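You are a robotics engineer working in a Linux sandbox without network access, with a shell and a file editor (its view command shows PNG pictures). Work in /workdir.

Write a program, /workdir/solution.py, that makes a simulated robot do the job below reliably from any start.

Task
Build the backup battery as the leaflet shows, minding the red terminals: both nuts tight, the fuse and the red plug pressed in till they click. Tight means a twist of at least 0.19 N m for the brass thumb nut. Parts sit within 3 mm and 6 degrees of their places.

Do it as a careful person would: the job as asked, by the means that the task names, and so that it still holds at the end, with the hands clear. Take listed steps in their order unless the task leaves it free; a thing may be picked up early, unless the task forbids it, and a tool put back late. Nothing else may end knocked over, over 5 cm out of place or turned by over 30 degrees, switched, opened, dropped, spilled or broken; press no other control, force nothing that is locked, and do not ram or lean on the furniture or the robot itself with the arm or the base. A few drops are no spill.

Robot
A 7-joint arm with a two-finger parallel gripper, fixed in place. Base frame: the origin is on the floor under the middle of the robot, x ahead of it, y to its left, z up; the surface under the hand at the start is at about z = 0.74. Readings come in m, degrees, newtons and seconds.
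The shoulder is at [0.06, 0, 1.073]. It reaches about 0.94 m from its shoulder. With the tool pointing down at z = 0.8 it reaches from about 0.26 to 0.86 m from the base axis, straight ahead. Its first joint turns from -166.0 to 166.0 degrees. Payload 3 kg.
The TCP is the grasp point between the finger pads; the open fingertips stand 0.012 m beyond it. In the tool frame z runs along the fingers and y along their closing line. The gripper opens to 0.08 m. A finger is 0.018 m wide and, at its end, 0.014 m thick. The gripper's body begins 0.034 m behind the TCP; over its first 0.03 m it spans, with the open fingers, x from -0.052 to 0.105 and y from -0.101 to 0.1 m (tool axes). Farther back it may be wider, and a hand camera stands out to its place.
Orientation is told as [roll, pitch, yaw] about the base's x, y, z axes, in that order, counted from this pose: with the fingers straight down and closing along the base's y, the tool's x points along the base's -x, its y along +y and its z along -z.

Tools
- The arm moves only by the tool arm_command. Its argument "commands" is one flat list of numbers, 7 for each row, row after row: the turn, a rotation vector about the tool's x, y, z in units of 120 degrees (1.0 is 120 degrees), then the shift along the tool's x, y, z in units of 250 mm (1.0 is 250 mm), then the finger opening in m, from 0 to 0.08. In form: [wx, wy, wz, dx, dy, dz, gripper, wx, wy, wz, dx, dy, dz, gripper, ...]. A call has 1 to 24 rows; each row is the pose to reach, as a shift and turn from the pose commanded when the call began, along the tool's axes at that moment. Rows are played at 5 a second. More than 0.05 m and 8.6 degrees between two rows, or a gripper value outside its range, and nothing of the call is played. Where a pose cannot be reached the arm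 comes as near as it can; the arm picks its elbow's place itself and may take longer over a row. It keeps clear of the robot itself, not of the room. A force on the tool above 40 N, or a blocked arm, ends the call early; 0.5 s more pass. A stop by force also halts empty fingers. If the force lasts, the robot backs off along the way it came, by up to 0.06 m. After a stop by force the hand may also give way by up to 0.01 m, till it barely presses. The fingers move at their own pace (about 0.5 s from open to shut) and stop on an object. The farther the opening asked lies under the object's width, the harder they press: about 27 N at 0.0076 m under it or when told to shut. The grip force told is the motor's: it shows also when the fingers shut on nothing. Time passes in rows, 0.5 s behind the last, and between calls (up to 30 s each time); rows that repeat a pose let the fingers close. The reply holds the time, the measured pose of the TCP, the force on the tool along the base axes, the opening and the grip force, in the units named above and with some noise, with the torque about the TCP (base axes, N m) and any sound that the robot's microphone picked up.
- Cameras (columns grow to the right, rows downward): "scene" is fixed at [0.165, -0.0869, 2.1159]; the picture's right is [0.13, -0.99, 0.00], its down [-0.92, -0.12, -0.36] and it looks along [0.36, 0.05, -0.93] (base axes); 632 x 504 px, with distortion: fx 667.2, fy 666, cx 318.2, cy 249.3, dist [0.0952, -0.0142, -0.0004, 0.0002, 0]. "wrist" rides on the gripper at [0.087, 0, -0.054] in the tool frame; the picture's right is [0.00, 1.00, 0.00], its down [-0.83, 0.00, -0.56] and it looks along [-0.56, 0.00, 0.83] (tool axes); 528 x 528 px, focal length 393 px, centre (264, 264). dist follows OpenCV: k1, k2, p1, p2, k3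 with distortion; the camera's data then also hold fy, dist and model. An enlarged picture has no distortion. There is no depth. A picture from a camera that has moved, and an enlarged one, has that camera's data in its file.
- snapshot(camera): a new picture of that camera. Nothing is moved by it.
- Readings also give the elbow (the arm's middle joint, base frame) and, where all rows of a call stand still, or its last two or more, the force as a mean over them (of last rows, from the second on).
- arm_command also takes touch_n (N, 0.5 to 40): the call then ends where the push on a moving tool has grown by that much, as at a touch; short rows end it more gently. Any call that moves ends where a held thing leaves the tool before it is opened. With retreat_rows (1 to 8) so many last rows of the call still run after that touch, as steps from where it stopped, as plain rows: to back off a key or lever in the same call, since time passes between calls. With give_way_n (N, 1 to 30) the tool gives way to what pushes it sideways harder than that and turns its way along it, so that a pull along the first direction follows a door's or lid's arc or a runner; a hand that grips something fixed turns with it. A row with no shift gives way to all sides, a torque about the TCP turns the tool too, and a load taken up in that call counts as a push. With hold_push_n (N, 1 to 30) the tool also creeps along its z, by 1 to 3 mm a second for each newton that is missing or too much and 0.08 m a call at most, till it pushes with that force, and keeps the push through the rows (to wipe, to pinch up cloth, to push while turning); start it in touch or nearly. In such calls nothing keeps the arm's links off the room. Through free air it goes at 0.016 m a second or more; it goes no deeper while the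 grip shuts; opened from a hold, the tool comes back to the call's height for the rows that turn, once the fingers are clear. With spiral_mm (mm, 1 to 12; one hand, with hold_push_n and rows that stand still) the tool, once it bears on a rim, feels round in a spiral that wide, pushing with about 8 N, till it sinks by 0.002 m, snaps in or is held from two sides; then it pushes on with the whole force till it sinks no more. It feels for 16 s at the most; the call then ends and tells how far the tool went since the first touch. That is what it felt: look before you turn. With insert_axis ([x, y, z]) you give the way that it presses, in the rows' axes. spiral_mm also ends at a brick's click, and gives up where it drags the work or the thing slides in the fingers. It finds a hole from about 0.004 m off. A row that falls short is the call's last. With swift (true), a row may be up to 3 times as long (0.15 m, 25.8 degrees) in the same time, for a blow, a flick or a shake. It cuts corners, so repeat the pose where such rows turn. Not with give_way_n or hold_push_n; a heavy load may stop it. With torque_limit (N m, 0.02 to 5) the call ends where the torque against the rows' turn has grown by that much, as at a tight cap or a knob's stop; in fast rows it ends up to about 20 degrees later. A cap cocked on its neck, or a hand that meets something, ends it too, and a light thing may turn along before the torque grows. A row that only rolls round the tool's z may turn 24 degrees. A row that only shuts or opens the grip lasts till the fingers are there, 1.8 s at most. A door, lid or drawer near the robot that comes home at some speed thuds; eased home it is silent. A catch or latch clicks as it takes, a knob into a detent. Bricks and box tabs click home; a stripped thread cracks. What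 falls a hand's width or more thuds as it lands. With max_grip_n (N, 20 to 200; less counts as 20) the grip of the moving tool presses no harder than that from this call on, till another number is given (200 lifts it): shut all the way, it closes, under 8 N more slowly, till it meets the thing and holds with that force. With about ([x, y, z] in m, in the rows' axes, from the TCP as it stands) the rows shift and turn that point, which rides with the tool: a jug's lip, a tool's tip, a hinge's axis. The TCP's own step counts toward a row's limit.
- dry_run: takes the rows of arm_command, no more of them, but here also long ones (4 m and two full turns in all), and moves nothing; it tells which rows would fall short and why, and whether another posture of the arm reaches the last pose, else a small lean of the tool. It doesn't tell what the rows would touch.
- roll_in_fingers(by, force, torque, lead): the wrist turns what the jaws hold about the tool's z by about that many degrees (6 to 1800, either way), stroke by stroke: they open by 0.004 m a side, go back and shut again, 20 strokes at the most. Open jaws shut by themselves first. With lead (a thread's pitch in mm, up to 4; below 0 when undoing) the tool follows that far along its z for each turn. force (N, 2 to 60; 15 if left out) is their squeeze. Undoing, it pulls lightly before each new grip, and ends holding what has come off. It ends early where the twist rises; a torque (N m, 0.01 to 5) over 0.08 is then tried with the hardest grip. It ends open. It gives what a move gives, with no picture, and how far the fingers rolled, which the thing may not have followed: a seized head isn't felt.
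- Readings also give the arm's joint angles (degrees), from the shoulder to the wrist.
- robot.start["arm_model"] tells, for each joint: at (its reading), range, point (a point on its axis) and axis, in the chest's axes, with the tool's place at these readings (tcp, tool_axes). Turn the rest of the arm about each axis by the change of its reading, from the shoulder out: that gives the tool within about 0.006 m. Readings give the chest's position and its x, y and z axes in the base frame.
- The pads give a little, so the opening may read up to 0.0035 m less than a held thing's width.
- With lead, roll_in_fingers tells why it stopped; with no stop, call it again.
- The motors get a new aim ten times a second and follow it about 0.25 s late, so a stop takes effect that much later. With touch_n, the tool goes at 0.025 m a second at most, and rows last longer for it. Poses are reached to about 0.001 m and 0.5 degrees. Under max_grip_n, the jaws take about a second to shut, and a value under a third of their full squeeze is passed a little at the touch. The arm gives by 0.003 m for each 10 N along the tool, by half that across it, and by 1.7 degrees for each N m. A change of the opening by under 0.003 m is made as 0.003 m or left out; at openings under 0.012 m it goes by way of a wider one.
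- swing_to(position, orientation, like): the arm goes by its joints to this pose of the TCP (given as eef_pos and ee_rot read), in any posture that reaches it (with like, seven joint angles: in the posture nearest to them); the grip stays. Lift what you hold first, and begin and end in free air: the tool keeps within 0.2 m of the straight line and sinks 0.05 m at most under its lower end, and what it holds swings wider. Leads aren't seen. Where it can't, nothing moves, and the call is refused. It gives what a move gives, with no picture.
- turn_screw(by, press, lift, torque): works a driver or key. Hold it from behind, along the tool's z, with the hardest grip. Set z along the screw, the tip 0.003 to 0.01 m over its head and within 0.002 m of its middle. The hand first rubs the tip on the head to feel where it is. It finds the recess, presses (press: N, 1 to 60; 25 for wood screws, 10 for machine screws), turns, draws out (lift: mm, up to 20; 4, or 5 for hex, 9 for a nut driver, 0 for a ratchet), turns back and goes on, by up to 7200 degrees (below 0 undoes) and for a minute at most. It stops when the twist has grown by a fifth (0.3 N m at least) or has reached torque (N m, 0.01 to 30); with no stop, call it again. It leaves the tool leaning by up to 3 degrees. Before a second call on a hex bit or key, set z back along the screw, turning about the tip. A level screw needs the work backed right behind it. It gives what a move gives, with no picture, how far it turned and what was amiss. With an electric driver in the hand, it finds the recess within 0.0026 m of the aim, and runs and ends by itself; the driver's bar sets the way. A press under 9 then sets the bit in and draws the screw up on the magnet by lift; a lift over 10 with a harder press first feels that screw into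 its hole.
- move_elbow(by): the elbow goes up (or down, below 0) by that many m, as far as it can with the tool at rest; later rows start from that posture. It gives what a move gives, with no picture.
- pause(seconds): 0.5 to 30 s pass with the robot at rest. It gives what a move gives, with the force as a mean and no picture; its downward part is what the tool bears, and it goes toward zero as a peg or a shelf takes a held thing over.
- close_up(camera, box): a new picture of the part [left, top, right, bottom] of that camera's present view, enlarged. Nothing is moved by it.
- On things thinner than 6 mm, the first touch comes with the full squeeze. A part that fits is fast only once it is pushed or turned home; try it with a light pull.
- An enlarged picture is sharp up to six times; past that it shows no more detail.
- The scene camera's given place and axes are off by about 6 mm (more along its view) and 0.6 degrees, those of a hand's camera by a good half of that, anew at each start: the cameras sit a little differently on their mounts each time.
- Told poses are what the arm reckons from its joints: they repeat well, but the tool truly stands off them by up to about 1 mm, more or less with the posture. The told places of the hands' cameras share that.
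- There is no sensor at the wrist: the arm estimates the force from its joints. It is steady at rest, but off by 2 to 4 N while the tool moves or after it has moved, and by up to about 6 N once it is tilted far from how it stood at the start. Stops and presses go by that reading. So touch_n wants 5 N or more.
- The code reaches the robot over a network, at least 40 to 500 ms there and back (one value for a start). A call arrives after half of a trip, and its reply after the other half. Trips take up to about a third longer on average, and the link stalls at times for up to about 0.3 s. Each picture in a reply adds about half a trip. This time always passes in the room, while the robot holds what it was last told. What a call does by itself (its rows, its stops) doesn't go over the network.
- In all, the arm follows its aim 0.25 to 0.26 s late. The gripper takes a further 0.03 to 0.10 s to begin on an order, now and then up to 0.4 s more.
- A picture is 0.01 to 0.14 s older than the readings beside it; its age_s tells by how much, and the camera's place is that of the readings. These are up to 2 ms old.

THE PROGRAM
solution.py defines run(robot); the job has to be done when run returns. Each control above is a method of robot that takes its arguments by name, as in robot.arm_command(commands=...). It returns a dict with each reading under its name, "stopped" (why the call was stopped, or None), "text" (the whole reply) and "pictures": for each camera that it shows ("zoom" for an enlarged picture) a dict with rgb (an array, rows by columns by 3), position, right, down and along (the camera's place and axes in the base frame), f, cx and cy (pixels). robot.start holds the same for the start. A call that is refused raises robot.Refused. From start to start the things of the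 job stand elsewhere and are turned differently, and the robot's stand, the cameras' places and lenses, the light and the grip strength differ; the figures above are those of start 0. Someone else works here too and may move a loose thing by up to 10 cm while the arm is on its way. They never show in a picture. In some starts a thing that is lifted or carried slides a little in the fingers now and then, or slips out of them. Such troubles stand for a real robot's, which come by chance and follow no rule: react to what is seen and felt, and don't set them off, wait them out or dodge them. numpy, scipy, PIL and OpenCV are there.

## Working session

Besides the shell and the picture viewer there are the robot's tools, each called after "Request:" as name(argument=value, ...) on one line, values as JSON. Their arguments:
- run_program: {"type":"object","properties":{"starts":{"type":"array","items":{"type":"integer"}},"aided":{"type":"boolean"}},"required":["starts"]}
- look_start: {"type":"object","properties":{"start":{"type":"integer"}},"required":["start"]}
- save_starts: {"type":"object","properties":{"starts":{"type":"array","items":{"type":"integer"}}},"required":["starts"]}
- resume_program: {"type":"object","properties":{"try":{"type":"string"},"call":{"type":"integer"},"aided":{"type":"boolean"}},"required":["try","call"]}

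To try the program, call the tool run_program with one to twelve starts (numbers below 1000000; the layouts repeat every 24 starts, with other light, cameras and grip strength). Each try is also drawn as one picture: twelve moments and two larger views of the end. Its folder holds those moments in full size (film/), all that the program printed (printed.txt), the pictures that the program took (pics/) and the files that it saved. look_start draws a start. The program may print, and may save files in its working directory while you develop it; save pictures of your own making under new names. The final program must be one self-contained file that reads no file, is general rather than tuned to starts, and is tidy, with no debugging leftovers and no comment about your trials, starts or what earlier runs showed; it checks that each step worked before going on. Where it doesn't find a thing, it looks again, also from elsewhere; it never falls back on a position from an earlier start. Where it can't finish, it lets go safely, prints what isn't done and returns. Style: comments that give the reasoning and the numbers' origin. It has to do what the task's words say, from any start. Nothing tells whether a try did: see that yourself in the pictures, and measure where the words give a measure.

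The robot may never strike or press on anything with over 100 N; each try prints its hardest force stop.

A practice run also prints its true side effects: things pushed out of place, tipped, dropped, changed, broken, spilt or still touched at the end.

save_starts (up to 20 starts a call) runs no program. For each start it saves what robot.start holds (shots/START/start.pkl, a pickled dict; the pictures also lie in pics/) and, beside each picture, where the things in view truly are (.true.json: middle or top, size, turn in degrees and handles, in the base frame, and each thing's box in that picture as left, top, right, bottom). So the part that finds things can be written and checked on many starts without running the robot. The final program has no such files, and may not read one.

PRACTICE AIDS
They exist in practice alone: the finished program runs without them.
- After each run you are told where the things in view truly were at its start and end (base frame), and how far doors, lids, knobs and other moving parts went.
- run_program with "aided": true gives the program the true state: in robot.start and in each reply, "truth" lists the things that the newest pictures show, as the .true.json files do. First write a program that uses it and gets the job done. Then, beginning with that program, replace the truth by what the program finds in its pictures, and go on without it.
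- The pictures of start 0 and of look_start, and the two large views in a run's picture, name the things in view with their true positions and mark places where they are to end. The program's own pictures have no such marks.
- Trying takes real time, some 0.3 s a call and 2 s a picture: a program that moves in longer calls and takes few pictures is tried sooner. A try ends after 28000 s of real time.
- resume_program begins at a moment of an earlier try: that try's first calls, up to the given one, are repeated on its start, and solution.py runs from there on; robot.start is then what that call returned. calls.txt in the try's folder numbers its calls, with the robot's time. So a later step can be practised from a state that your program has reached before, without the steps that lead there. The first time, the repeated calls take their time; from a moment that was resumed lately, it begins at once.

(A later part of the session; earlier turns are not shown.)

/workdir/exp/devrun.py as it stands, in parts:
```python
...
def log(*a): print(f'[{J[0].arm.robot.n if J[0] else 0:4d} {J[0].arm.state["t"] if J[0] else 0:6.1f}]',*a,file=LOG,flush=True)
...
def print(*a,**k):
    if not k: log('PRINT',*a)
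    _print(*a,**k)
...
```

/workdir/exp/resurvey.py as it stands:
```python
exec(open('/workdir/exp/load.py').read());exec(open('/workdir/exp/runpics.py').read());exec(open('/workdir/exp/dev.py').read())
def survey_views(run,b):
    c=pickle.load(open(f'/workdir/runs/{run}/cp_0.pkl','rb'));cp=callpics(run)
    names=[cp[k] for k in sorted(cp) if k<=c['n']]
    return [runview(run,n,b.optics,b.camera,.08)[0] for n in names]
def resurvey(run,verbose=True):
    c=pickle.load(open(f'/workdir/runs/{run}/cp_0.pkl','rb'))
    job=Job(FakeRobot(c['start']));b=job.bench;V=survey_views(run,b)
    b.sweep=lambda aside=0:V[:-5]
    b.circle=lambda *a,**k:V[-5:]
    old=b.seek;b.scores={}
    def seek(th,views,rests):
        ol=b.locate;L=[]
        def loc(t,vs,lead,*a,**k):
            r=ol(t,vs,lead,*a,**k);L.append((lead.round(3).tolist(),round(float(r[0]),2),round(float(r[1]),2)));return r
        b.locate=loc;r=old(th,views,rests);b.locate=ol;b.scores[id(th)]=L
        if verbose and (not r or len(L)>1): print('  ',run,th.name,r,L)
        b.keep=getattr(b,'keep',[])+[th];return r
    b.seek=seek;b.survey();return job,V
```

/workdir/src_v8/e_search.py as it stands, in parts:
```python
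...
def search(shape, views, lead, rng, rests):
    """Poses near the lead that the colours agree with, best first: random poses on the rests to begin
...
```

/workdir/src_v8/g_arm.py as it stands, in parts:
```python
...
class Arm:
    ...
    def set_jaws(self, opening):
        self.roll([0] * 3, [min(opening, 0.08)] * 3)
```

View /workdir/tmp/m.png

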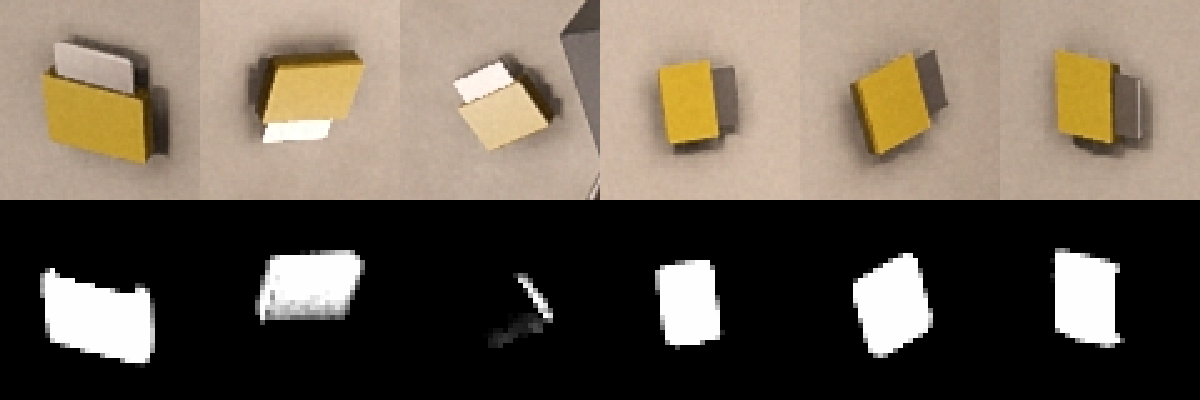

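```bash
cd /workdir && grep -H "its limit" runs/0[23]*/log.txt | cut -c1-200; grep -H "left the tool" runs/0[23]*/log.txt | cut -c1-190 | head -70; cat runs/035_start104/printed.txt | tail -5
```

```text
runs/028_start24/log.txt:[  95  136.2]    ! arm_command stopped in row 2: the force on the tool passed its limit at  F [-0.6, -1.0, 0.6] g 0.0559 None ['stops so far: 1, the hardest at 64 N']
runs/031_start28/log.txt:[  75  129.0]    ! arm_command stopped in row 1: the force on the tool passed its limit at 40 N (the readings are from after the stop); the c F [-0.4, 0.6, -5.3] g 0.0559 None
runs/033_start49/log.txt:[ 967 1333.3]    ! arm_command stopped in row 1: the force on the tool passed its limit at 40 N (the readings are from after the stop); the c F [0.3, -0.6, 0.5] g 0.0296 None 
runs/033_start51/log.txt:[1138 1569.1]    ! arm_command stopped in row 4: the force on the tool passed its limit at 63 N (the readings are from after the stop); the c F [-3.6, 0.7, -1.6] g 0.0502 None
runs/033_start51/log.txt:[1138 1570.4] PRINT the fuse: stopped on the way: stopped in row 4: the force on the tool passed its limit at 63 N (the readings are from after the stop); the commanded pose i
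runs/033_start51/log.txt:[1140 1572.2]    ! arm_command stopped in row 2: the force on the tool passed its limit at 67 N (the readings are from after the stop); the c F [-1.0, 1.2, -0.4] g 0.0502 None
runs/033_start51/log.txt:[1140 1573.2] PRINT the fuse: stopped on the way: stopped in row 2: the force on the tool passed its limit at 67 N (the readings are from after the stop); the commanded pose i
runs/033_start51/log.txt:[1142 1575.5]    ! arm_command stopped in row 2: the force on the tool passed its limit at 47 N (the readings are from after the stop); the c F [-3.7, -0.7, 3.6] g 0.05 None [
runs/033_start51/log.txt:[1142 1576.5] PRINT the fuse: stopped on the way: stopped in row 2: the force on the tool passed its limit at 47 N (the readings are from after the stop); the commanded pose i
runs/033_start51/log.txt:[1144 1582.0]    ! arm_command stopped in row 2: the force on the tool passed its limit at 55 N (the readings are from after the stop); the c F [-6.4, -1.0, 6.3] g 0.0502 None
runs/033_start51/log.txt:[1144 1583.1] PRINT the fuse: stopped on the way: stopped in row 2: the force on the tool passed its limit at 55 N (the readings are from after the stop); the commanded pose i
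runs/033_start51/log.txt:[1146 1588.7]    ! arm_command stopped in row 2: the force on the tool passed its limit at 49 N (the readings are from after the stop); the c F [-4.4, -3.0, 6.7] g 0.0496 None
runs/033_start51/log.txt:[1146 1589.8] PRINT the fuse: stopped on the way: stopped in row 2: the force on the tool passed its limit at 49 N (the readings are from after the stop); the commanded pose i
runs/033_start51/log.txt:[1148 1595.3]    ! arm_command stopped in row 2: the force on the tool passed its limit at 74 N (the readings are from after the stop); the c F [-3.5, 2.8, 1.5] g 0.0502 None 
runs/033_start51/log.txt:[1148 1596.3] PRINT the fuse: stopped on the way: stopped in row 2: the force on the tool passed its limit at 74 N (the readings are from after the stop); the commanded pose i
runs/033_start51/log.txt:[1150 1602.5]    ! arm_command stopped in row 2: the force on the tool passed its limit at 71 N (the readings are from after the stop); the c F [-2.3, 3.0, 0.1] g 0.0502 None 
runs/033_start51/log.txt:[1150 1603.5] PRINT the fuse: stopped on the way: stopped in row 2: the force on the tool passed its limit at 71 N (the readings are from after the stop); the commanded pose i
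runs/033_start51/log.txt:[1152 1609.4]    ! arm_command stopped in row 2: the force on the tool passed its limit at 58 N (the readings are from after the stop); the c F [-3.5, 1.2, 4.6] g 0.0502 None 
runs/033_start51/log.txt:[1152 1610.4] PRINT the fuse: stopped on the way: stopped in row 2: the force on the tool passed its limit at 58 N (the readings are from after the stop); the commanded pose i
runs/033_start51/log.txt:[1154 1616.3]    ! arm_command stopped in row 2: the force on the tool passed its limit at 69 N (the readings are from after the stop); the c F [-2.9, 2.2, 1.8] g 0.05 None []
runs/033_start51/log.txt:[1154 1617.3] PRINT the fuse: stopped on the way: stopped in row 2: the force on the tool passed its limit at 69 N (the readings are from after the stop); the commanded pose i
runs/033_start51/log.txt:[1156 1623.8]    ! arm_command stopped in row 2: the force on the tool passed its limit at 50 N (the readings are from after the stop); the c F [-4.5, -3.0, 7.0] g 0.05 None [
runs/033_start51/log.txt:[1156 1624.8] PRINT the fuse: stopped on the way: stopped in row 2: the force on the tool passed its limit at 50 N (the readings are from after the stop); the commanded pose i
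runs/033_start51/log.txt:[1158 1631.1]    ! arm_command stopped in row 2: the force on the tool passed its limit at 57 N (the readings are from after the stop); the c F [-4.0, -1.4, 7.0] g 0.05 None [
runs/033_start51/log.txt:[1158 1632.3] PRINT the fuse: stopped on the way: stopped in row 2: the force on the tool passed its limit at 57 N (the readings are from after the stop); the commanded pose i
runs/033_start51/log.txt:[1160 1639.2]    ! arm_command stopped in row 2: the force on the tool passed its limit at 59 N (the readings are from after the stop); the c F [-2.1, 2.5, 0.4] g 0.0502 None 
runs/033_start51/log.txt:[1160 1640.2] PRINT the fuse: stopped on the way: stopped in row 2: the force on the tool passed its limit at 59 N (the readings are from after the stop); the commanded pose i
runs/033_start51/log.txt:[1162 1647.2]    ! arm_command stopped in row 2: the force on the tool passed its limit at 59 N (the readings are from after the stop); the c F [-2.0, -1.5, 0.7] g 0.0502 None
runs/033_start51/log.txt:[1162 1648.2] PRINT the fuse: stopped on the way: stopped in row 2: the force on the tool passed its limit at 59 N (the readings are from after the stop); the commanded pose i
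runs/033_start51/log.txt:[1164 1655.0]    ! arm_command stopped in row 2: the force on the tool passed its limit at 65 N (the readings are from after the stop); the c F [-1.5, 0.2, 0.6] g 0.05 None []
runs/033_start51/log.txt:[1164 1656.1] PRINT the fuse: stopped on the way: stopped in row 2: the force on the tool passed its limit at 65 N (the readings are from after the stop); the commanded pose i
runs/033_start51/log.txt:[1166 1662.8]    ! arm_command stopped in row 2: the force on the tool passed its limit at 62 N (the readings are from after the stop); the c F [-1.8, 0.1, 1.5] g 0.0502 None 
runs/033_start51/log.txt:[1166 1663.8] PRINT the fuse: stopped on the way: stopped in row 2: the force on the tool passed its limit at 62 N (the readings are from after the stop); the commanded pose i
runs/033_start51/log.txt:[1168 1670.3]    ! arm_command stopped in row 2: the force on the tool passed its limit at 49 N (the readings are from after the stop); the c F [-4.9, -3.2, 6.9] g 0.0498 None
runs/033_start51/log.txt:[1168 1671.3] PRINT the fuse: stopped on the way: stopped in row 2: the force on the tool passed its limit at 49 N (the readings are from after the stop); the commanded pose i
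runs/033_start51/log.txt:[1170 1677.8]    ! arm_command stopped in row 2: the force on the tool passed its limit at 61 N (the readings are from after the stop); the c F [-4.1, -1.0, 5.3] g 0.05 None [
runs/033_start51/log.txt:[1170 1679.0] PRINT the fuse: stopped on the way: stopped in row 2: the force on the tool passed its limit at 61 N (the readings are from after the stop); the commanded pose i
runs/033_start51/log.txt:[1172 1685.6]    ! arm_command stopped in row 2: the force on the tool passed its limit at 49 N (the readings are from after the stop); the c F [-5.5, -1.9, 6.1] g 0.0502 None
runs/033_start51/log.txt:[1172 1686.7] PRINT the fuse: stopped on the way: stopped in row 2: the force on the tool passed its limit at 49 N (the readings are from after the stop); the commanded pose i
runs/035_start104/log.txt:[ 127  186.0]    ! arm_command stopped in row 1: the force on the tool passed its limit at 68 N (the readings are from after the stop); the c F [-0.4, -0.9, 0.2] g 0.0559 Non
runs/030_start24/log.txt:[ 137  185.7]    ! swing_to the held thing left the tool; the commanded pose is now the measured one F [0.6, -3.9, -1.1] g 0.0 thud ['heard: thud']
runs/030_start24/log.txt:[ 428  592.4]    ! arm_command stopped in row 3: the held thing left the tool; the commanded pose is now the measured one F [-0.2, 0.0, 0.2] g 0.0 None []
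runs/030_start24/log.txt:[ 456  636.6]    ! swing_to the held thing left the tool; the commanded pose is now the measured one F [-0.4, 11.7, 2.8] g 0.0 thud ['heard: thud']
runs/031_start27/log.txt:[ 165  236.0]    ! arm_command stopped in row 10: the held thing left the tool; the commanded pose is now the measured one F [0.8, -0.3, -0.3] g 0.0 thud ['heard: th
runs/031_start29/log.txt:[ 100  141.3]    ! swing_to the held thing left the tool; the commanded pose is now the measured one F [3.4, -1.5, -3.1] g 0.0 thud ['heard: thud']
runs/031_start29/log.txt:[ 533  720.4]    ! swing_to the held thing left the tool; the commanded pose is now the measured one F [-1.2, 0.6, 1.1] g 0.0 thud ['heard: thud']
runs/031_start31/log.txt:[ 517  726.3]    ! arm_command stopped in row 3: the held thing left the tool; the commanded pose is now the measured one F [0.6, -1.4, -0.2] g 0.0 None []
runs/031_start32/log.txt:[ 165  233.7]    ! arm_command stopped in row 2: the held thing left the tool; the commanded pose is now the measured one F [0.3, -0.5, -1.6] g 0.0 None []
runs/032_start29/log.txt:[  93  131.7]    ! arm_command stopped in row 3: the held thing left the tool; the commanded pose is now the measured one F [-0.8, 0.7, -0.2] g 0.0 None []
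runs/032_start29/log.txt:[ 490  632.4]    ! swing_to the held thing left the tool; the commanded pose is now the measured one F [-2.1, 2.4, 0.7] g 0.0 thud ['heard: thud']
runs/032_start29/log.txt:[ 956 1312.5]    ! swing_to the held thing left the tool; the commanded pose is now the measured one F [-3.2, 2.4, 0.0] g 0.0 thud ['heard: thud']
runs/033_start49/log.txt:[ 606  809.1]    ! arm_command stopped in row 3: the held thing left the tool; the commanded pose is now the measured one F [-0.2, -1.3, 0.6] g 0.0 None []
runs/033_start51/log.txt:[ 157  211.0]    ! arm_command stopped in row 2: the held thing left the tool; the commanded pose is now the measured one F [-1.9, 0.2, 0.2] g 0.0412 None []
runs/033_start51/log.txt:[ 523  679.0]    ! arm_command stopped in row 3: the held thing left the tool; the commanded pose is now the measured one F [-2.3, 0.0, 0.2] g 0.0 None []
runs/033_start51/log.txt:[ 888 1190.4]    ! arm_command stopped in row 3: the held thing left the tool; the commanded pose is now the measured one F [-2.4, 0.5, 1.5] g 0.0 None []
runs/033_start52/log.txt:[ 142  209.7]    ! swing_to the held thing left the tool; the commanded pose is now the measured one F [0.0, -1.8, 1.6] g 0.0 thud ['heard: thud']
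runs/033_start52/log.txt:[ 248  367.9]    ! arm_command stopped in row 3: the held thing left the tool; the commanded pose is now the measured one F [0.9, -0.2, -0.1] g 0.0 None []
runs/033_start58/log.txt:[ 375  509.5]    ! arm_command stopped in row 6: the held thing left the tool; the commanded pose is now the measured one F [1.4, -0.8, -1.6] g 0.0 thud ['heard: thu
runs/034_start73/log.txt:[ 192  258.9]    ! swing_to the held thing left the tool; the commanded pose is now the measured one F [-0.8, -0.5, -0.4] g 0.0 thud ['heard: thud']
runs/034_start73/log.txt:[ 264  379.1]    ! swing_to the held thing left the tool; the commanded pose is now the measured one F [0.3, -0.9, -4.0] g 0.0 thud ['heard: thud']
runs/034_start73/log.txt:[1081 1475.0]    ! swing_to the held thing left the tool; the commanded pose is now the measured one F [-1.3, 1.9, 0.5] g 0.0 thud ['heard: thud']
runs/034_start80/log.txt:[ 381  507.4]    ! arm_command stopped in row 3: the held thing left the tool; the commanded pose is now the measured one F [0.2, -1.9, 0.6] g 0.0 thud ['heard: thud
runs/035_start101/log.txt:[  58   97.7]    ! arm_command stopped in row 2: the held thing left the tool; the commanded pose is now the measured one F [-0.6, 0.9, -4.0] g 0.0415 None []
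runs/035_start101/log.txt:[ 125  188.6]    ! arm_command stopped in row 3: the held thing left the tool; the commanded pose is now the measured one F [-1.0, 1.3, -0.6] g 0.0 None []
runs/035_start101/log.txt:[ 152  224.8]    ! swing_to the held thing left the tool; the commanded pose is now the measured one F [-0.9, 0.9, 0.2] g 0.0 thud ['heard: thud']
runs/035_start101/log.txt:[ 203  301.6]    ! arm_command stopped in row 3: the held thing left the tool; the commanded pose is now the measured one F [-0.4, 0.0, -1.1] g 0.0 None []
runs/035_start101/log.txt:[ 230  340.4]    ! swing_to the held thing left the tool; the commanded pose is now the measured one F [-0.3, -2.6, -1.9] g 0.0 None []
runs/035_start104/log.txt:[ 128  186.8]    ! arm_command stopped in row 1: the held thing left the tool; the commanded pose is now the measured one F [-0.1, -0.5, -1.3] g 0.0559 None []
runs/035_start107/log.txt:[  95  146.9]    ! arm_command stopped in row 3: the held thing left the tool; the commanded pose is now the measured one F [0.6, -2.1, 0.6] g 0.0 None []
runs/035_start107/log.txt:[ 732 1509.2]    ! swing_to the held thing left the tool; the commanded pose is now the measured one F [6.3, 0.5, 0.2] g 0.0 thud ['heard: thud']
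runs/035_start107/log.txt:[ 892 1754.8]    ! swing_to the held thing left the tool; the commanded pose is now the measured one F [3.0, -4.0, 2.0] g 0.0 thud ['heard: thud']
runs/035_start107/log.txt:[1382 2533.0]    ! arm_command stopped in row 3: the held thing left the tool; the commanded pose is now the measured one F [2.0, 0.1, 1.8] g 0.0 None []
the fuse: the hand has no room
the fuse: the hand has no room
the fuse: the hand has no room
Given up: the fuse isn't in its place.
Not done: the fuse, the plug.
```

```bash
cd /workdir && grep -B6 -A4 "its limit" runs/028_start24/log.txt | cut -c1-200; sed -n 86,98p runs/028_start24/calls.txt; echo; grep -B4 -A4 "its limit" runs/031_start28/log.txt | cut -c1-200;  sed -n 66,80p runs/031_start28/calls.txt; echo;  grep -B6 -A4 "its limit" runs/033_start49/log.txt | cut -c1-200; sed -n 958,970p runs/033_start49/calls.txt; grep -A12 "def seize" runs/031_start28/solution.py | tail -3; grep -n "plan cell 2" runs/035_start104/log.txt
```

```text
[  83  121.8]   battery 0.57 [-0.52 -0.17 -0.08]mm [-0.01  0.1  -0.1 ]deg
[  83  121.8]   sits [1.28 0.08 0.83]mm [-0.23 -0.53  0.  ]deg
[  83  121.8] VERIFY cell 1 True 0.61 0.62
[  83  121.8] checkpoint 1 real 136
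[  83  121.8] plan cell 3 at [0.76 0.17 0.79] w 56.0 tcp [-0.61  0.   81.77] lean 6>6 seat 0.7s
[  89  129.1]   inspect [0.84 0.63] [ 0.01  0.68 -0.  ]mm [ 0.    0.   -0.16]deg lift -0.0 tilt 0
[  95  136.2]    ! arm_command stopped in row 2: the force on the tool passed its limit at  F [-0.6, -1.0, 0.6] g 0.0559 None ['stops so far: 1, the hardest at 64 N']
[  96  137.3]    ! arm_command None F [-0.1, 1.9, -3.1] g 0.0559 None ['stops so far: 1, the hardest at 64 N']
[  97  138.7]    ! arm_command None F [0.5, 0.2, -4.7] g 0.0559 None ['stops so far: 1, the hardest at 64 N']
[  98  139.9]   load 0.79 [-0.7  -0.64 -0.87]mm [-0.46 -0.01 -0.05]deg g 0.0559 42.8
[  99  139.9]    ! arm_command None F [-0.2, 0.7, -3.9] g 0.0559 None ['stops so far: 1, the hardest at 64 N']
86 127.8 s swing_to
87 129.1 s arm_command
88 129.2 s snapshot
89 129.4 s close_up
90 132.1 s arm_command
91 133.1 s arm_command
92 133.2 s close_up
93 135.4 s arm_command
94 136.2 s arm_command
95 137.3 s arm_command
96 138.7 s arm_command
97 139.9 s arm_command
98 140.1 s close_up

[  65  114.1]   load 0.76 [ 0.61 -0.05  0.13]mm [ 0.07 -0.08 -0.04]deg g 0.0559 32.9
[  65  114.1]   battery 0.53 [-0.12 -0.36  0.08]mm [ 0.08 -0.01  0.11]deg
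[  68  121.4]   load 0.74 [-0.32 -0.38 -0.24]mm [0.02 0.15 0.07]deg g 0.0559 32.2
[  68  121.4]   battery 0.55 [-0.3  -0.72 -0.51]mm [0.02 0.14 0.03]deg
[  75  129.0]    ! arm_command stopped in row 1: the force on the tool passed its limit at 40 N (the readings are from after the stop); the c F [-0.4, 0.6, -5.3] g 0.0559 None []
[  80  134.9]   battery 0.60 [0.34 0.42 0.19]mm [ 0.08 -0.22 -0.05]deg
[  80  134.9]   sits [ 1.17 -0.09  0.59]mm [ 0.14 -0.64 -0.29]deg
[  80  134.9] VERIFY cell 1 True 0.61 0.52
[  80  134.9] checkpoint 1 real 149
66 121.4 s arm_command
67 121.6 s snapshot
68 122.0 s close_up
69 123.4 s arm_command
70 124.4 s arm_command
71 125.3 s arm_command
72 126.3 s arm_command
73 127.3 s arm_command
74 129.0 s arm_command
75 130.2 s arm_command
76 131.8 s arm_command
77 133.5 s arm_command
78 134.9 s arm_command
79 135.2 s snapshot
80 135.6 s close_up

[ 943 1300.0]    tight? False -0.08 [0.5, 0.4, 2.4]
[ 948 1307.2]    tight? False -0.01 [-0.3, 1.1, 1.9]
[ 951 1310.1]    nut 0.53 [69.49  0.93  0.2 ]
[ 954 1314.6]    tight? False -0.04 [-1.0, -0.5, 0.3]
[ 959 1322.0]    tight? False -0.05 [0.5, 0.0, 1.9]
[ 964 1330.1]    tight? False -0.02 [-0.5, 0.0, 0.3]
[ 967 1333.3]    ! arm_command stopped in row 1: the force on the tool passed its limit at 40 N (the readings are from after the stop); the c F [0.3, -0.6, 0.5] g 0.0296 None []
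[ 969 1337.7]    tight? False -0.04 [-1.1, -1.1, -0.6]
[ 972 1340.6]    nut 0.53 [69.18  0.76  0.1 ]
[ 975 1345.1]    tight? False -0.06 [-0.6, 0.5, 0.9]
[ 980 1352.4]    tight? False -0.13 [0.5, 0.8, 3.8]
958 1320.2 s arm_command
959 1322.0 s arm_command
960 1323.5 s arm_command
961 1325.1 s arm_command
962 1326.0 s arm_command
963 1327.4 s arm_command
964 1330.1 s arm_command
965 1331.5 s arm_command
966 1333.3 s arm_command
967 1334.4 s arm_command
968 1335.9 s arm_command
969 1337.7 s arm_command
970 1339.0 s arm_command
        bench.go(pose(p=way * 0.04) @ tool)
        if part not in bench.trusted and not bench.outlined(part, bench.look(part.corners, wide=False)):
            bench.trusted.append(part)
55:[ 115  168.2] plan cell 2 at [0.45 0.32 0.79] w 56.0 tcp [-0.61  0.   81.77] lean 6>6 seat cost 0.2 0.8s
```

```bash
cd /workdir
grep -n "surface\|mass_centre" src/*.py | head; sed -n '/^class Shape/,$p' src/c1_shape.py; cat exp/dropsim.py exp/dropsim_main.py exp/ed.py
```

```text
src/c0_colours.py:3:# Each surface as a heavy-tailed cloud in (log red/green, log blue/green, log brightness), with the
src/c0_colours.py:4:# table top as white. Per surface: its share of a picture, then the cloud's middle, spreads and
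src/c1_shape.py:104:    def mass_centre(self):
src/c1_shape.py:110:        heights = -(R[:, 2] @ (self.corners - self.mass_centre).T).min(1)
src/c1_shape.py:123:        """Some 300 surface points, their surfaces' numbers, and the area that each shows to the DIRECTIONS."""
src/c1_shape.py:203:    def surface(self):
src/e_search.py:8:    explain is taken off, unless rivals is 0. Only the named surfaces count."""
src/e_search.py:137:    """The table top fills most of the pictures and is their brightest wide surface."""
src/f_hand.py:135:    points, centre, poses, widths, costs = part.surface, apply(part.T, part.shape.mass_centre), [], [], []
src/f_hand.py:166:    across, centre = np.cross(UP, way), apply(part.T, part.shape.mass_centre)
class Shape:
    """A rigid thing: convex solids, and the rims of holes drawn on their faces."""

    def __init__(self, solids, rims=()):
        self.solids = solids
        self.normals = np.concatenate([s.normals for s in solids])
        self.offsets = np.concatenate([s.offsets for s in solids])
        self.first = np.cumsum([0] + [len(s.normals) for s in solids[:-1]])
        self.layers = np.array([SURFACE_NUMBER[s.colour] for s in solids])
        self.corners = np.concatenate([s.corners for s in solids])
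        low, high = self.corners.min(0), self.corners.max(0)
        self.centre, self.size = (low + high) / 2, high - low
        self.radius = float(np.linalg.norm(self.corners - self.centre, axis=1).max())
        ends = [s.corners[s.edges[:, :2]] for s in solids]
        sides = [s.normals[s.edges[:, 2:]] for s in solids]
        self.n_solid_edges = sum(len(e) for e in ends)
        for ring, normal in rims:
            ring = np.array(ring, float) * MM
            ends.append(np.stack([ring, np.roll(ring, -1, 0)], 1))
            sides.append(np.tile(np.array(normal, float), (len(ring), 2, 1)))
        self.ends, self.sides = np.concatenate(ends), np.concatenate(sides)
        self.creased = (self.sides[:, 0] * self.sides[:, 1]).sum(1) < 0.93  # over 21 degrees
        self.creased[self.n_solid_edges:] = True
        self.boxes = np.concatenate([s.boxes() for s in solids])
        self.hull = ConvexHull(self.corners)
        self.tips = self.corners[self.hull.vertices] - self.centre

    @cached_property
    def mass_centre(self):
        return np.average([s.corners.mean(0) for s in self.solids], 0, [ConvexHull(s.corners).volume for s in self.solids])

    def toppling(self, rest, axis):
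        """By how many degrees it can be tipped from the rest about the level axis till it would fall over."""
        R = turn(np.radians(np.arange(3, 90))[:, None] * axis) @ rest
        heights = -(R[:, 2] @ (self.corners - self.mass_centre).T).min(1)
        return 3 + np.append(np.diff(heights) < 0, True).argmax()

    @cached_property
    def rests(self):
        """The turns that lay the shape on each of the large faces of its hull."""
        normals, offsets = self.hull.equations[:, :3], self.hull.equations[:, 3]
        exits = (DIRECTIONS @ normals.T / -(offsets + normals @ self.centre)).argmax(1)
        _, face, count = np.unique(normals[exits].round(3) + 0.0, axis=0, return_index=True, return_counts=True)
        return np.array([tipping(n, -UP) for n in normals[exits[face[count >= 3]]]])

    @cached_property
    def patches(self):
        """Some 300 surface points, their surfaces' numbers, and the area that each shows to the DIRECTIONS."""
        fans = [np.array([s.corners[[f[0], f[i], f[i + 1]]] for f in s.faces for i in range(1, len(f) - 1)])
                for s in self.solids]
        spans = [np.cross(t[:, 1] - t[:, 0], t[:, 2] - t[:, 0]) / 2 for t in fans]
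        totals = np.array([np.linalg.norm(s, axis=1).sum() for s in spans])
        counts = np.ceil(360 * totals ** 0.7 / (totals ** 0.7).sum()).astype(int)  # small solids get extra
        points, normals = [], []
        for t, span, total, n in zip(fans, spans, totals, counts):
            k = np.searchsorted(np.cumsum(np.linalg.norm(span, axis=1)), (np.arange(n) + 0.5) / n * total)
            u, v = np.sqrt((np.arange(n) + 0.5) * 0.755 % 1)[:, None], ((np.arange(n) + 0.5) * 0.57 % 1)[:, None]
            points.append(t[k, 0] * (1 - u) + t[k, 1] * u * (1 - v) + t[k, 2] * u * v)
            normals.append(unit(span[k]))
        points, normals = np.concatenate(points), np.concatenate(normals)
        shown = np.clip(DIRECTIONS @ normals.T, 0, None) * np.repeat(totals / counts, counts)
        for d, row in zip(DIRECTIONS, shown):
            live = row > 0
            row[live] *= np.isinf(self.cast((points + 0.05 * MM * normals)[live], np.tile(d, (live.sum(), 1)))[0])
        keep = shown.any(0)
        return points[keep], np.repeat(self.layers, counts)[keep], shown[:, keep]

    def cast(self, origins, rays):
        """Where each ray first enters the shape (inf if never), with the solid and the face."""
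        toward = rays @ self.normals.T
        toward = np.where(np.abs(toward) < 1e-12, 1e-12, toward)
        t = (self.offsets - np.atleast_2d(origins) @ self.normals.T) / toward
        entries = np.where(toward < 0, t, -np.inf)
        enter = np.maximum.reduceat(entries, self.first, axis=1)
        leave = np.minimum.reduceat(np.where(toward > 0, t, np.inf), self.first, axis=1)
        enter = np.where((enter < leave) & (leave > 0), enter, np.inf)
        depth = enter.min(1)
        return depth, enter.argmin(1), (entries == depth[:, None]).argmax(1)

    def visible_edges(self, eye, spacing):
        """Points, about spacing apart, on the edges that show from the eye: their edges' numbers
        and their shares of the way along."""
        facing = ((eye - self.ends[:, :1]) * self.sides).sum(2) > 0
        live = np.nonzero(np.where(self.creased, facing.any(1), facing[:, 0] != facing[:, 1]))[0]
        along = self.ends[live, 1] - self.ends[live, 0]
        length = np.linalg.norm(np.cross(along, unit(self.ends[live, 0] - eye)), axis=1)
        total = np.cumsum(length)
        marks = np.arange(spacing / 2, total[-1], spacing)
        k = np.searchsorted(total, marks)
        edge, share = live[k], 1 - (total[k] - marks) / length[k]
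        points = self.edge_points(edge, share)
        # Rays just to each side tell whether the edge is hidden, or a mere seam in one face.
        rays, distance = unit(points - eye), np.linalg.norm(points - eye, axis=1)
        aside = unit(np.cross(along[k], rays)) * 0.1 * MM
        (d1, s1, f1), (d2, s2, f2) = (self.cast(eye, unit(points + a - eye)) for a in (aside, -aside))
        seam = (np.isfinite(d1 + d2) & (self.layers[s1] == self.layers[s2]) & (edge < self.n_solid_edges)
                & ((self.normals[f1] * self.normals[f2]).sum(1) > 0.999) & (np.maximum(d1, d2) < distance + MM))
        keep = (np.minimum(d1, d2) > distance - 1.2 * MM) & ~seam
        return edge[keep], share[keep]

    def edge_points(self, edge, share):
        return self.ends[edge, 0] + (self.ends[edge, 1] - self.ends[edge, 0]) * share[:, None]



class Thing:
    """A shape at a pose."""

    def __init__(self, name, shape, T):
        self.name, self.shape, self.T = name, shape, T
        self.views = []  # those taken of it since it last moved
        self.tried = []  # the grips that were tried on it, as tool poses in its axes

    @property
    def middle(self):
        return apply(self.T, self.shape.centre)

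    @property
    def lift(self):
        """The height of its lowest point over the table."""
        return float(self.corners[:, 2].min()) - TABLE

    @property
    def corners(self):
        return apply(self.T, self.shape.tips + self.shape.centre)

    @property
    def surface(self):
        """Points all over it, and closely along its edges."""
        edges = np.linspace(self.shape.ends[:, 0], self.shape.ends[:, 1], int(self.shape.radius / MM) // 2)
        return apply(self.T, np.vstack([edges.reshape(-1, 3), self.shape.patches[0]]))

    def at(self, T):
        return Thing(self.name, self.shape, T)


def joined(things, T):
    """The things as one shape, in the axes of T."""
    return Shape([solid.moved(inv(T) @ thing.T) for thing in things for solid in thing.shape.solids])
exec(open('/workdir/exp/why.py').read())
def stable(shape,rng,kicks=2):
    P=shape.corners-shape.mass_centre;h=lambda n:-(P@n.T).min(0)
    best=None
    for _ in range(kicks):
        n=unit(rng.normal(size=3))
        for size in np.geomspace(.06,.001,150):
            c=unit(n+rng.normal(size=(30,3))*size);c[0]=n;n=c[h(c).argmin()]
        if best is None or h(n[None])[0]<h(best[None])[0]: best=n
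    return best
def staged(S,k):
    job=sim_job(S);b=job.bench
    for seat in SEATS[1:k]:
        part=min([p for p in b.named(seat.name) if p not in b.built],key=lambda p:np.linalg.norm(p.middle[:2]))
        part.T=seat_pose(seat,b.built);b.built.append(part)
    return job
def lay(part,up,yaw,xy):
    R=rz(yaw)@tipping(up,UP);part.T=laid(part.shape,R[None],np.array([xy[:2]]),0)[0];canon(part)
def canon(part):
    if part.name=='nut' and abs(part.T[2,2])<.8:
        x=unit(np.cross(UP,part.T[:3,2]));part.T=pose(np.array([x,np.cross(part.T[:3,2],x),part.T[:3,2]]).T,part.T[:3,3])
exec(open('/workdir/exp/dropsim.py').read())
def case(seed):
    rng=np.random.default_rng(seed);S=str(24+seed%12);k=int(rng.integers(1,16));seat=SEATS[k]
    job=staged(S,k);b=job.bench
    ps=[p for p in b.named(seat.name) if p not in b.built];p=ps[rng.integers(len(ps))]
    for o in ps:
        if o is not p and rng.random()<.5: b.things.remove(o)
    o=p.middle;others=b.obstacles(p)[1:]
    while True:
        xy=o+rng.uniform(0,.8)*(b.built[0].middle-o)+rng.normal(size=3)*.06;u=stable(p.shape,rng);yaw=rng.uniform(0,360);d=rz(rng.uniform(0,360))[:,0]
        for step in range(25):
            lay(p,u,yaw,xy+d*step*.002)
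            if clearance(np.eye(4),[p],others)[0]>0: return S,job,p,seat
if __name__=='__main__':
  for seed in eval(sys.argv[1]):
    S,job,p,seat=case(seed);b=job.bench;t=time.time()
    head=f'{seed} {S} {seat.name} r{np.linalg.norm(p.middle[:2]):.2f} tilt{angle_between(p.T[:3,2],UP):.0f}'
    r=job.planner.plan([p],seat)
    if r: print(head,'ok%s'%('M' if r[1].costs[0]>=8 else ''),'%.0fs'%(time.time()-t),flush=True);continue
    print(head,'FAIL',why(b,p,p.T,job.planner.grips[seat.name]+makeshift_grips(p)),flush=True)
    cv2.imwrite(f'/workdir/tmp/drop_{seed}.png',topview(b,p.middle,.2,400))
def sub(f,a,b,n=1):
    f=f if '/' in f else [g for g in __import__('glob').glob('/workdir/src/'+f+'_*.py')][0]
    s=open(f).read();assert s.count(a)>=1,(f,a);assert n==0 or s.count(a)==1,('many',f,a);open(f,'w').write(s.replace(a,b))
```

```bash
cd /workdir && python3 - <<'EOF'
import glob,re
for f in sorted(glob.glob('runs/03[2-5]*/log.txt')):
    L=[l.rstrip() for l in open(f) if 'SITS NOT' not in l]
    for i,l in enumerate(L):
        m=re.search(r'cost ([\d.]+)',l)
        if ' plan ' in l and m and float(m[1])>=8:
            nxt=[x for x in L[i+1:i+12] if 'PRINT' in x or ' load ' in x or 'inspect' in x][:2]
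            print(f.split('/')[1][0:],l[:5],re.sub(r'table \[.*\]','',l[14:])[5:120],'=>',' | '.join(re.sub(r'\[.*?\]mm.*?deg ','',x[14:]).strip()[:60] for x in nxt))
EOF
```

```text
033_start49 [ 350 the right divider at [0.67 0.41 0.74] w 56.0 tcp [13.68  0.   42.19] lean 15>15  tilt 90>90 cost 8.0 11.0s => inspect lift -1.0 tilt 89 | load 0.70 g 0.0536 30.9
033_start51 [1111 the fuse at [0.42 0.41 0.75] w 32.0 tcp [ 6.3   4.85 19.22] lean 30>24  tilt 90>90 cost 9.7 13.7s => PRINT the fuse: the fuse isn't where it was | PRINT the fuse: stopped on the way: stopped in row 4: the fo
033_start58 [ 355 the right divider at [0.42 0.71 0.74] w 56.0 tcp [-13.68  -0.    40.74] lean 15>15  tilt 90>90 cost 8.0 10.9s => inspect lift -0.0 tilt 90 | load 0.83 g 0.0539 27.6
033_start58 [ 386 the right divider at [0.73 0.28 0.76] w 56.0 tcp [-13.68  -0.    40.74] lean 15>15  tilt 90>90 cost 8.0 19.3s => inspect lift 16.0 tilt 90 | load 0.79 g 0.0539 27.7
033_start58 [ 410 the right divider at [0.73 0.28 0.76] w 56.0 tcp [-13.54   0.    28.8 ] lean 15>15  tilt 90>90 cost 8.8 9.0s => inspect lift 16.0 tilt 90 | load 0.76 g 0.0539 27.9
033_start58 [ 445 the right divider at [0.73 0.28 0.76] w 56.0 tcp [-13.68  -0.    40.74] lean 15>15  tilt 90>90 cost 8.0 11.4s => inspect lift 16.0 tilt 90 | load 0.73 g 0.0539 27.8
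033_start58 [ 725 the right front link at [0.67 0.6  0.75] w 16.0 tcp [ 9.11  8.89 18.7 ] lean 15>15  tilt 0>0 cost 8.8 16.1s => inspect lift -0.0 tilt 0 | load 0.31 g 0.013 27.8
033_start58 [ 740 the right front link at [0.67 0.6  0.75] w 18.000000000000004 tcp [11.75  5.1  18.7 ] lean 15>15  tilt 0>0 cost 8.8 => inspect lift -0.0 tilt 0 | load 0.31 g 0.013 27.8
033_start58 [ 769 the right front link at [0.64 0.53 0.75] w 22.0 tcp [-8.41 -6.83 -6.63] lean 0>51  tilt 90>90 cost 9.0 15.6s => inspect lift -0.0 tilt 127 | PRINT the right front link: the grip on the link failed
033_start58 [ 784 the right front link at [0.64 0.53 0.75] w 22.0 tcp [-8.41 -6.83 -6.63] lean 0>51  tilt 90>90 cost 9.0 15.8s => PRINT the right front link: the link isn't where it was | inspect lift -0.0 tilt 127
033_start58 [ 798 the right front link at [0.62 0.53 0.75] w 22.0 tcp [-8.41 -6.83 -6.63] lean 0>64  tilt 138>90 cost 9.0 15.4s => inspect lift -0.0 tilt 127 | PRINT the right front link: the grip on the link failed
033_start58 [ 813 the right front link at [0.62 0.53 0.75] w 22.0 tcp [-8.41 -6.83 -6.63] lean 0>64  tilt 138>90 cost 9.0 15.4s => inspect lift -0.0 tilt 127 | PRINT the right front link: the grip on the link failed
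033_start58 [ 827 the right front link at [0.61 0.52 0.75] w 22.0 tcp [-8.41 -6.83 -6.63] lean 0>64  tilt 138>90 cost 9.0 15.4s => inspect lift -1.0 tilt 122 | PRINT the right front link: the link seems to have been move
033_start58 [ 835 the right front link at [0.58 0.52 0.75] w 16.0 tcp [-14.41   2.13  -0.09] lean 15>44  tilt 90>90 cost 8.1 15.2s => inspect lift 15.0 tilt 164 | PRINT the right front link: the link lies otherwise than it 
033_start58 [ 853 the right front link at [0.59 0.53 0.75] w 26.000000000000004 tcp [-0.67 -5.37 -4.82] lean 0>59  tilt 138>90 cost 1 => inspect lift 0.0 tilt 127 | load 0.23 g 0.0133 27.9
033_start59 [ 454 the middle divider at [0.67 0.12 0.75] w 56.0 tcp [-11.    -0.01  41.46] lean 15>11  tilt 90>90 cost 8.0 10.4s => inspect lift 5.1 tilt 86 | load 0.83 g 0.0538 31.6
034_start73 [1091 the plug at [0.55 0.21 0.75] w 38.0 tcp [-9.81  6.09 11.33] lean 30>6  tilt 108>108 cost 10.6 20.8s => inspect lift -0.0 tilt 90 | load 0.24 g 0.0187 29.2
034_start76 [ 620 the right nut at [0.67 0.52 0.75] w 26.000000000000004 tcp [-0.19  0.7  14.93] lean 15>15  tilt 0>0 cost 8.0 23.3s => inspect lift 0.0 tilt 0 | load 0.79 g 0.024 26.0
034_start80 [ 778 the fuse at [0.43 0.43 0.74] w 34.0 tcp [10.43  0.72 16.05] lean 15>15  tilt 90>90 cost 8.0 11.8s => inspect lift 0.0 tilt 90 | load 0.65 g 0.031 33.7
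034_start82 [ 484 the right front link at [0.67 0.6  0.75] w 18.000000000000004 tcp [ 5.1  11.75 18.7 ] lean 15>15  tilt 0>0 cost 8.8 => inspect lift 0.0 tilt 0 | load 0.51 g 0.0129 28.4
035_start103 [ 784 the fuse at [ 0.72 -0.09  0.74] w 40.0 tcp [-10.43   1.87  19.62] lean 15>15  tilt 90>90 cost 8.6 20.7s => inspect lift -0.0 tilt 90 | load 0.69 g 0.0345 31.4
035_start107 [ 179 cell 4 at [0.56 0.14 0.75] w 62.0 tcp [ 6.3  -6.65  6.94] lean 0>0  tilt 90>90 cost 10.4 27.4s => inspect lift -0.0 tilt 90 | PRINT cell 4: the grip on the cell failed
035_start107 [ 205 cell 4 at [0.58 0.14 0.75] w 48.0 tcp [  6.3  -24.79  15.6 ] lean 0>0  tilt 90>90 cost 11.0 27.6s => inspect lift -0.0 tilt 90 | PRINT cell 4: the grip on the cell failed
035_start107 [ 230 cell 4 at [0.61 0.14 0.75] w 32.0 tcp [  6.3  -18.41  -0.13] lean 0>0  tilt 90>90 cost 11.5 26.8s => inspect lift -0.0 tilt 90 | PRINT cell 4: the grip on the cell failed
035_start107 [ 255 cell 4 at [0.62 0.15 0.75] w 48.0 tcp [  6.2  -25.42  15.24] lean 15>15  tilt 90>90 cost 11.0 34.9s => inspect lift -0.0 tilt 90 | PRINT cell 4: the cell lies otherwise than it seemed
035_start107 [ 270 cell 4 at [0.62 0.15 0.75] w 48.0 tcp [  6.2  -25.42  15.24] lean 15>15  tilt 90>90 cost 11.0 31.6s => inspect lift -0.0 tilt 90 | PRINT cell 4: the grip on the cell failed
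035_start107 [ 406 cell 4 at [0.65 0.14 0.75] w 48.0 tcp [  6.2  -25.42  15.24] lean 15>15  tilt 90>90 cost 14.0 23.8s => inspect lift -0.0 tilt 90 | PRINT cell 4: a divider lies 0.025 m from where it was
035_start107 [ 495 cell 4 at [0.65 0.14 0.75] w 48.0 tcp [  6.2  -25.42  15.24] lean 15>15  tilt 90>90 cost 14.0 24.0s => inspect lift -0.0 tilt 90 | PRINT cell 4: the grip on the cell failed
035_start107 [ 520 cell 4 at [0.67 0.13 0.75] w 56.0 tcp [ 5.92  8.85 96.6 ] lean 30>64  tilt 0>0 cost 13.2 22.6s => PRINT cell 4: a divider lies 0.075 m from where it was | inspect lift 0.0 tilt 90
035_start107 [ 535 cell 4 at [0.67 0.13 0.75] w 48.0 tcp [  6.2  -25.42  15.24] lean 15>15  tilt 90>90 cost 17.0 22.5s => inspect lift 0.0 tilt 90 | PRINT cell 4: the grip on the cell failed
035_start107 [ 560 cell 4 at [0.7  0.13 0.75] w 68.0 tcp [ 5.93 12.23 85.32] lean 30>63  tilt 22>0 cost 11.3 23.4s => inspect lift -0.0 tilt 90 | PRINT cell 4: the cell lies otherwise than it seemed
035_start107 [ 565 cell 4 at [0.7  0.13 0.75] w 68.0 tcp [ -5.92 -12.14  85.42] lean 30>63  tilt 22>0 cost 12.0 23.4s => PRINT cell 4: a divider lies 0.025 m from where it was | inspect lift -0.0 tilt 90
035_start107 [ 581 cell 4 at [0.7  0.13 0.75] w 68.0 tcp [ -5.92 -12.14  85.42] lean 30>63  tilt 22>0 cost 12.0 31.4s => inspect lift -0.0 tilt 90 | PRINT cell 4: the cell lies otherwise than it seemed
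035_start107 [ 586 cell 4 at [0.7  0.13 0.75] w 68.0 tcp [ 5.92 12.23 85.32] lean 30>63  tilt 22>0 cost 11.3 25.4s => inspect lift -0.0 tilt 90 | PRINT cell 4: the fingers met something on the way to the ce
035_start107 [ 647 cell 4 at [0.69 0.13 0.75] w 64.0 tcp [ 6.3  -0.29 44.59] lean 0>0  tilt 90>90 cost 9.8 30.9s => PRINT cell 4: a divider lies 0.011 m from where it was | inspect lift -1.0 tilt 91
035_start107 [ 662 cell 4 at [0.69 0.13 0.75] w 64.0 tcp [ 6.3  -0.29 44.59] lean 0>0  tilt 90>90 cost 9.8 33.8s => inspect lift -1.0 tilt 91 | load 0.45 g 0.0564 26.8
035_start107 [ 874 the right divider at [0.46 0.26 0.74] w 56.0 tcp [-13.68   0.    40.74] lean 15>15  tilt 90>90 cost 8.0 14.2s => inspect lift -0.0 tilt 90 | load 0.78 g 0.054 27.1
035_start107 [1120 the right divider at [0.56 0.11 0.74] w 56.0 tcp [-13.68  -0.    40.74] lean 15>15  tilt 90>90 cost 8.0 9.5s => inspect lift -0.0 tilt 90 | PRINT the right divider: the fingers met something on the wa
035_start107 [1149 the right divider at [0.56 0.11 0.74] w 56.0 tcp [-13.68  -0.    18.19] lean 15>15  tilt 90>90 cost 9.6 9.7s => inspect lift -0.0 tilt 90 | load 0.66 g 0.054 26.5
035_start107 [1392 the lid at [ 0.95 -0.13  0.76] w 66.0 tcp [ 8.96 25.78 30.88] lean 45>45  tilt 28>28 cost 12.4 12.6s => inspect lift -0.0 tilt 28 | PRINT the lid: the grip on the lid failed
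```

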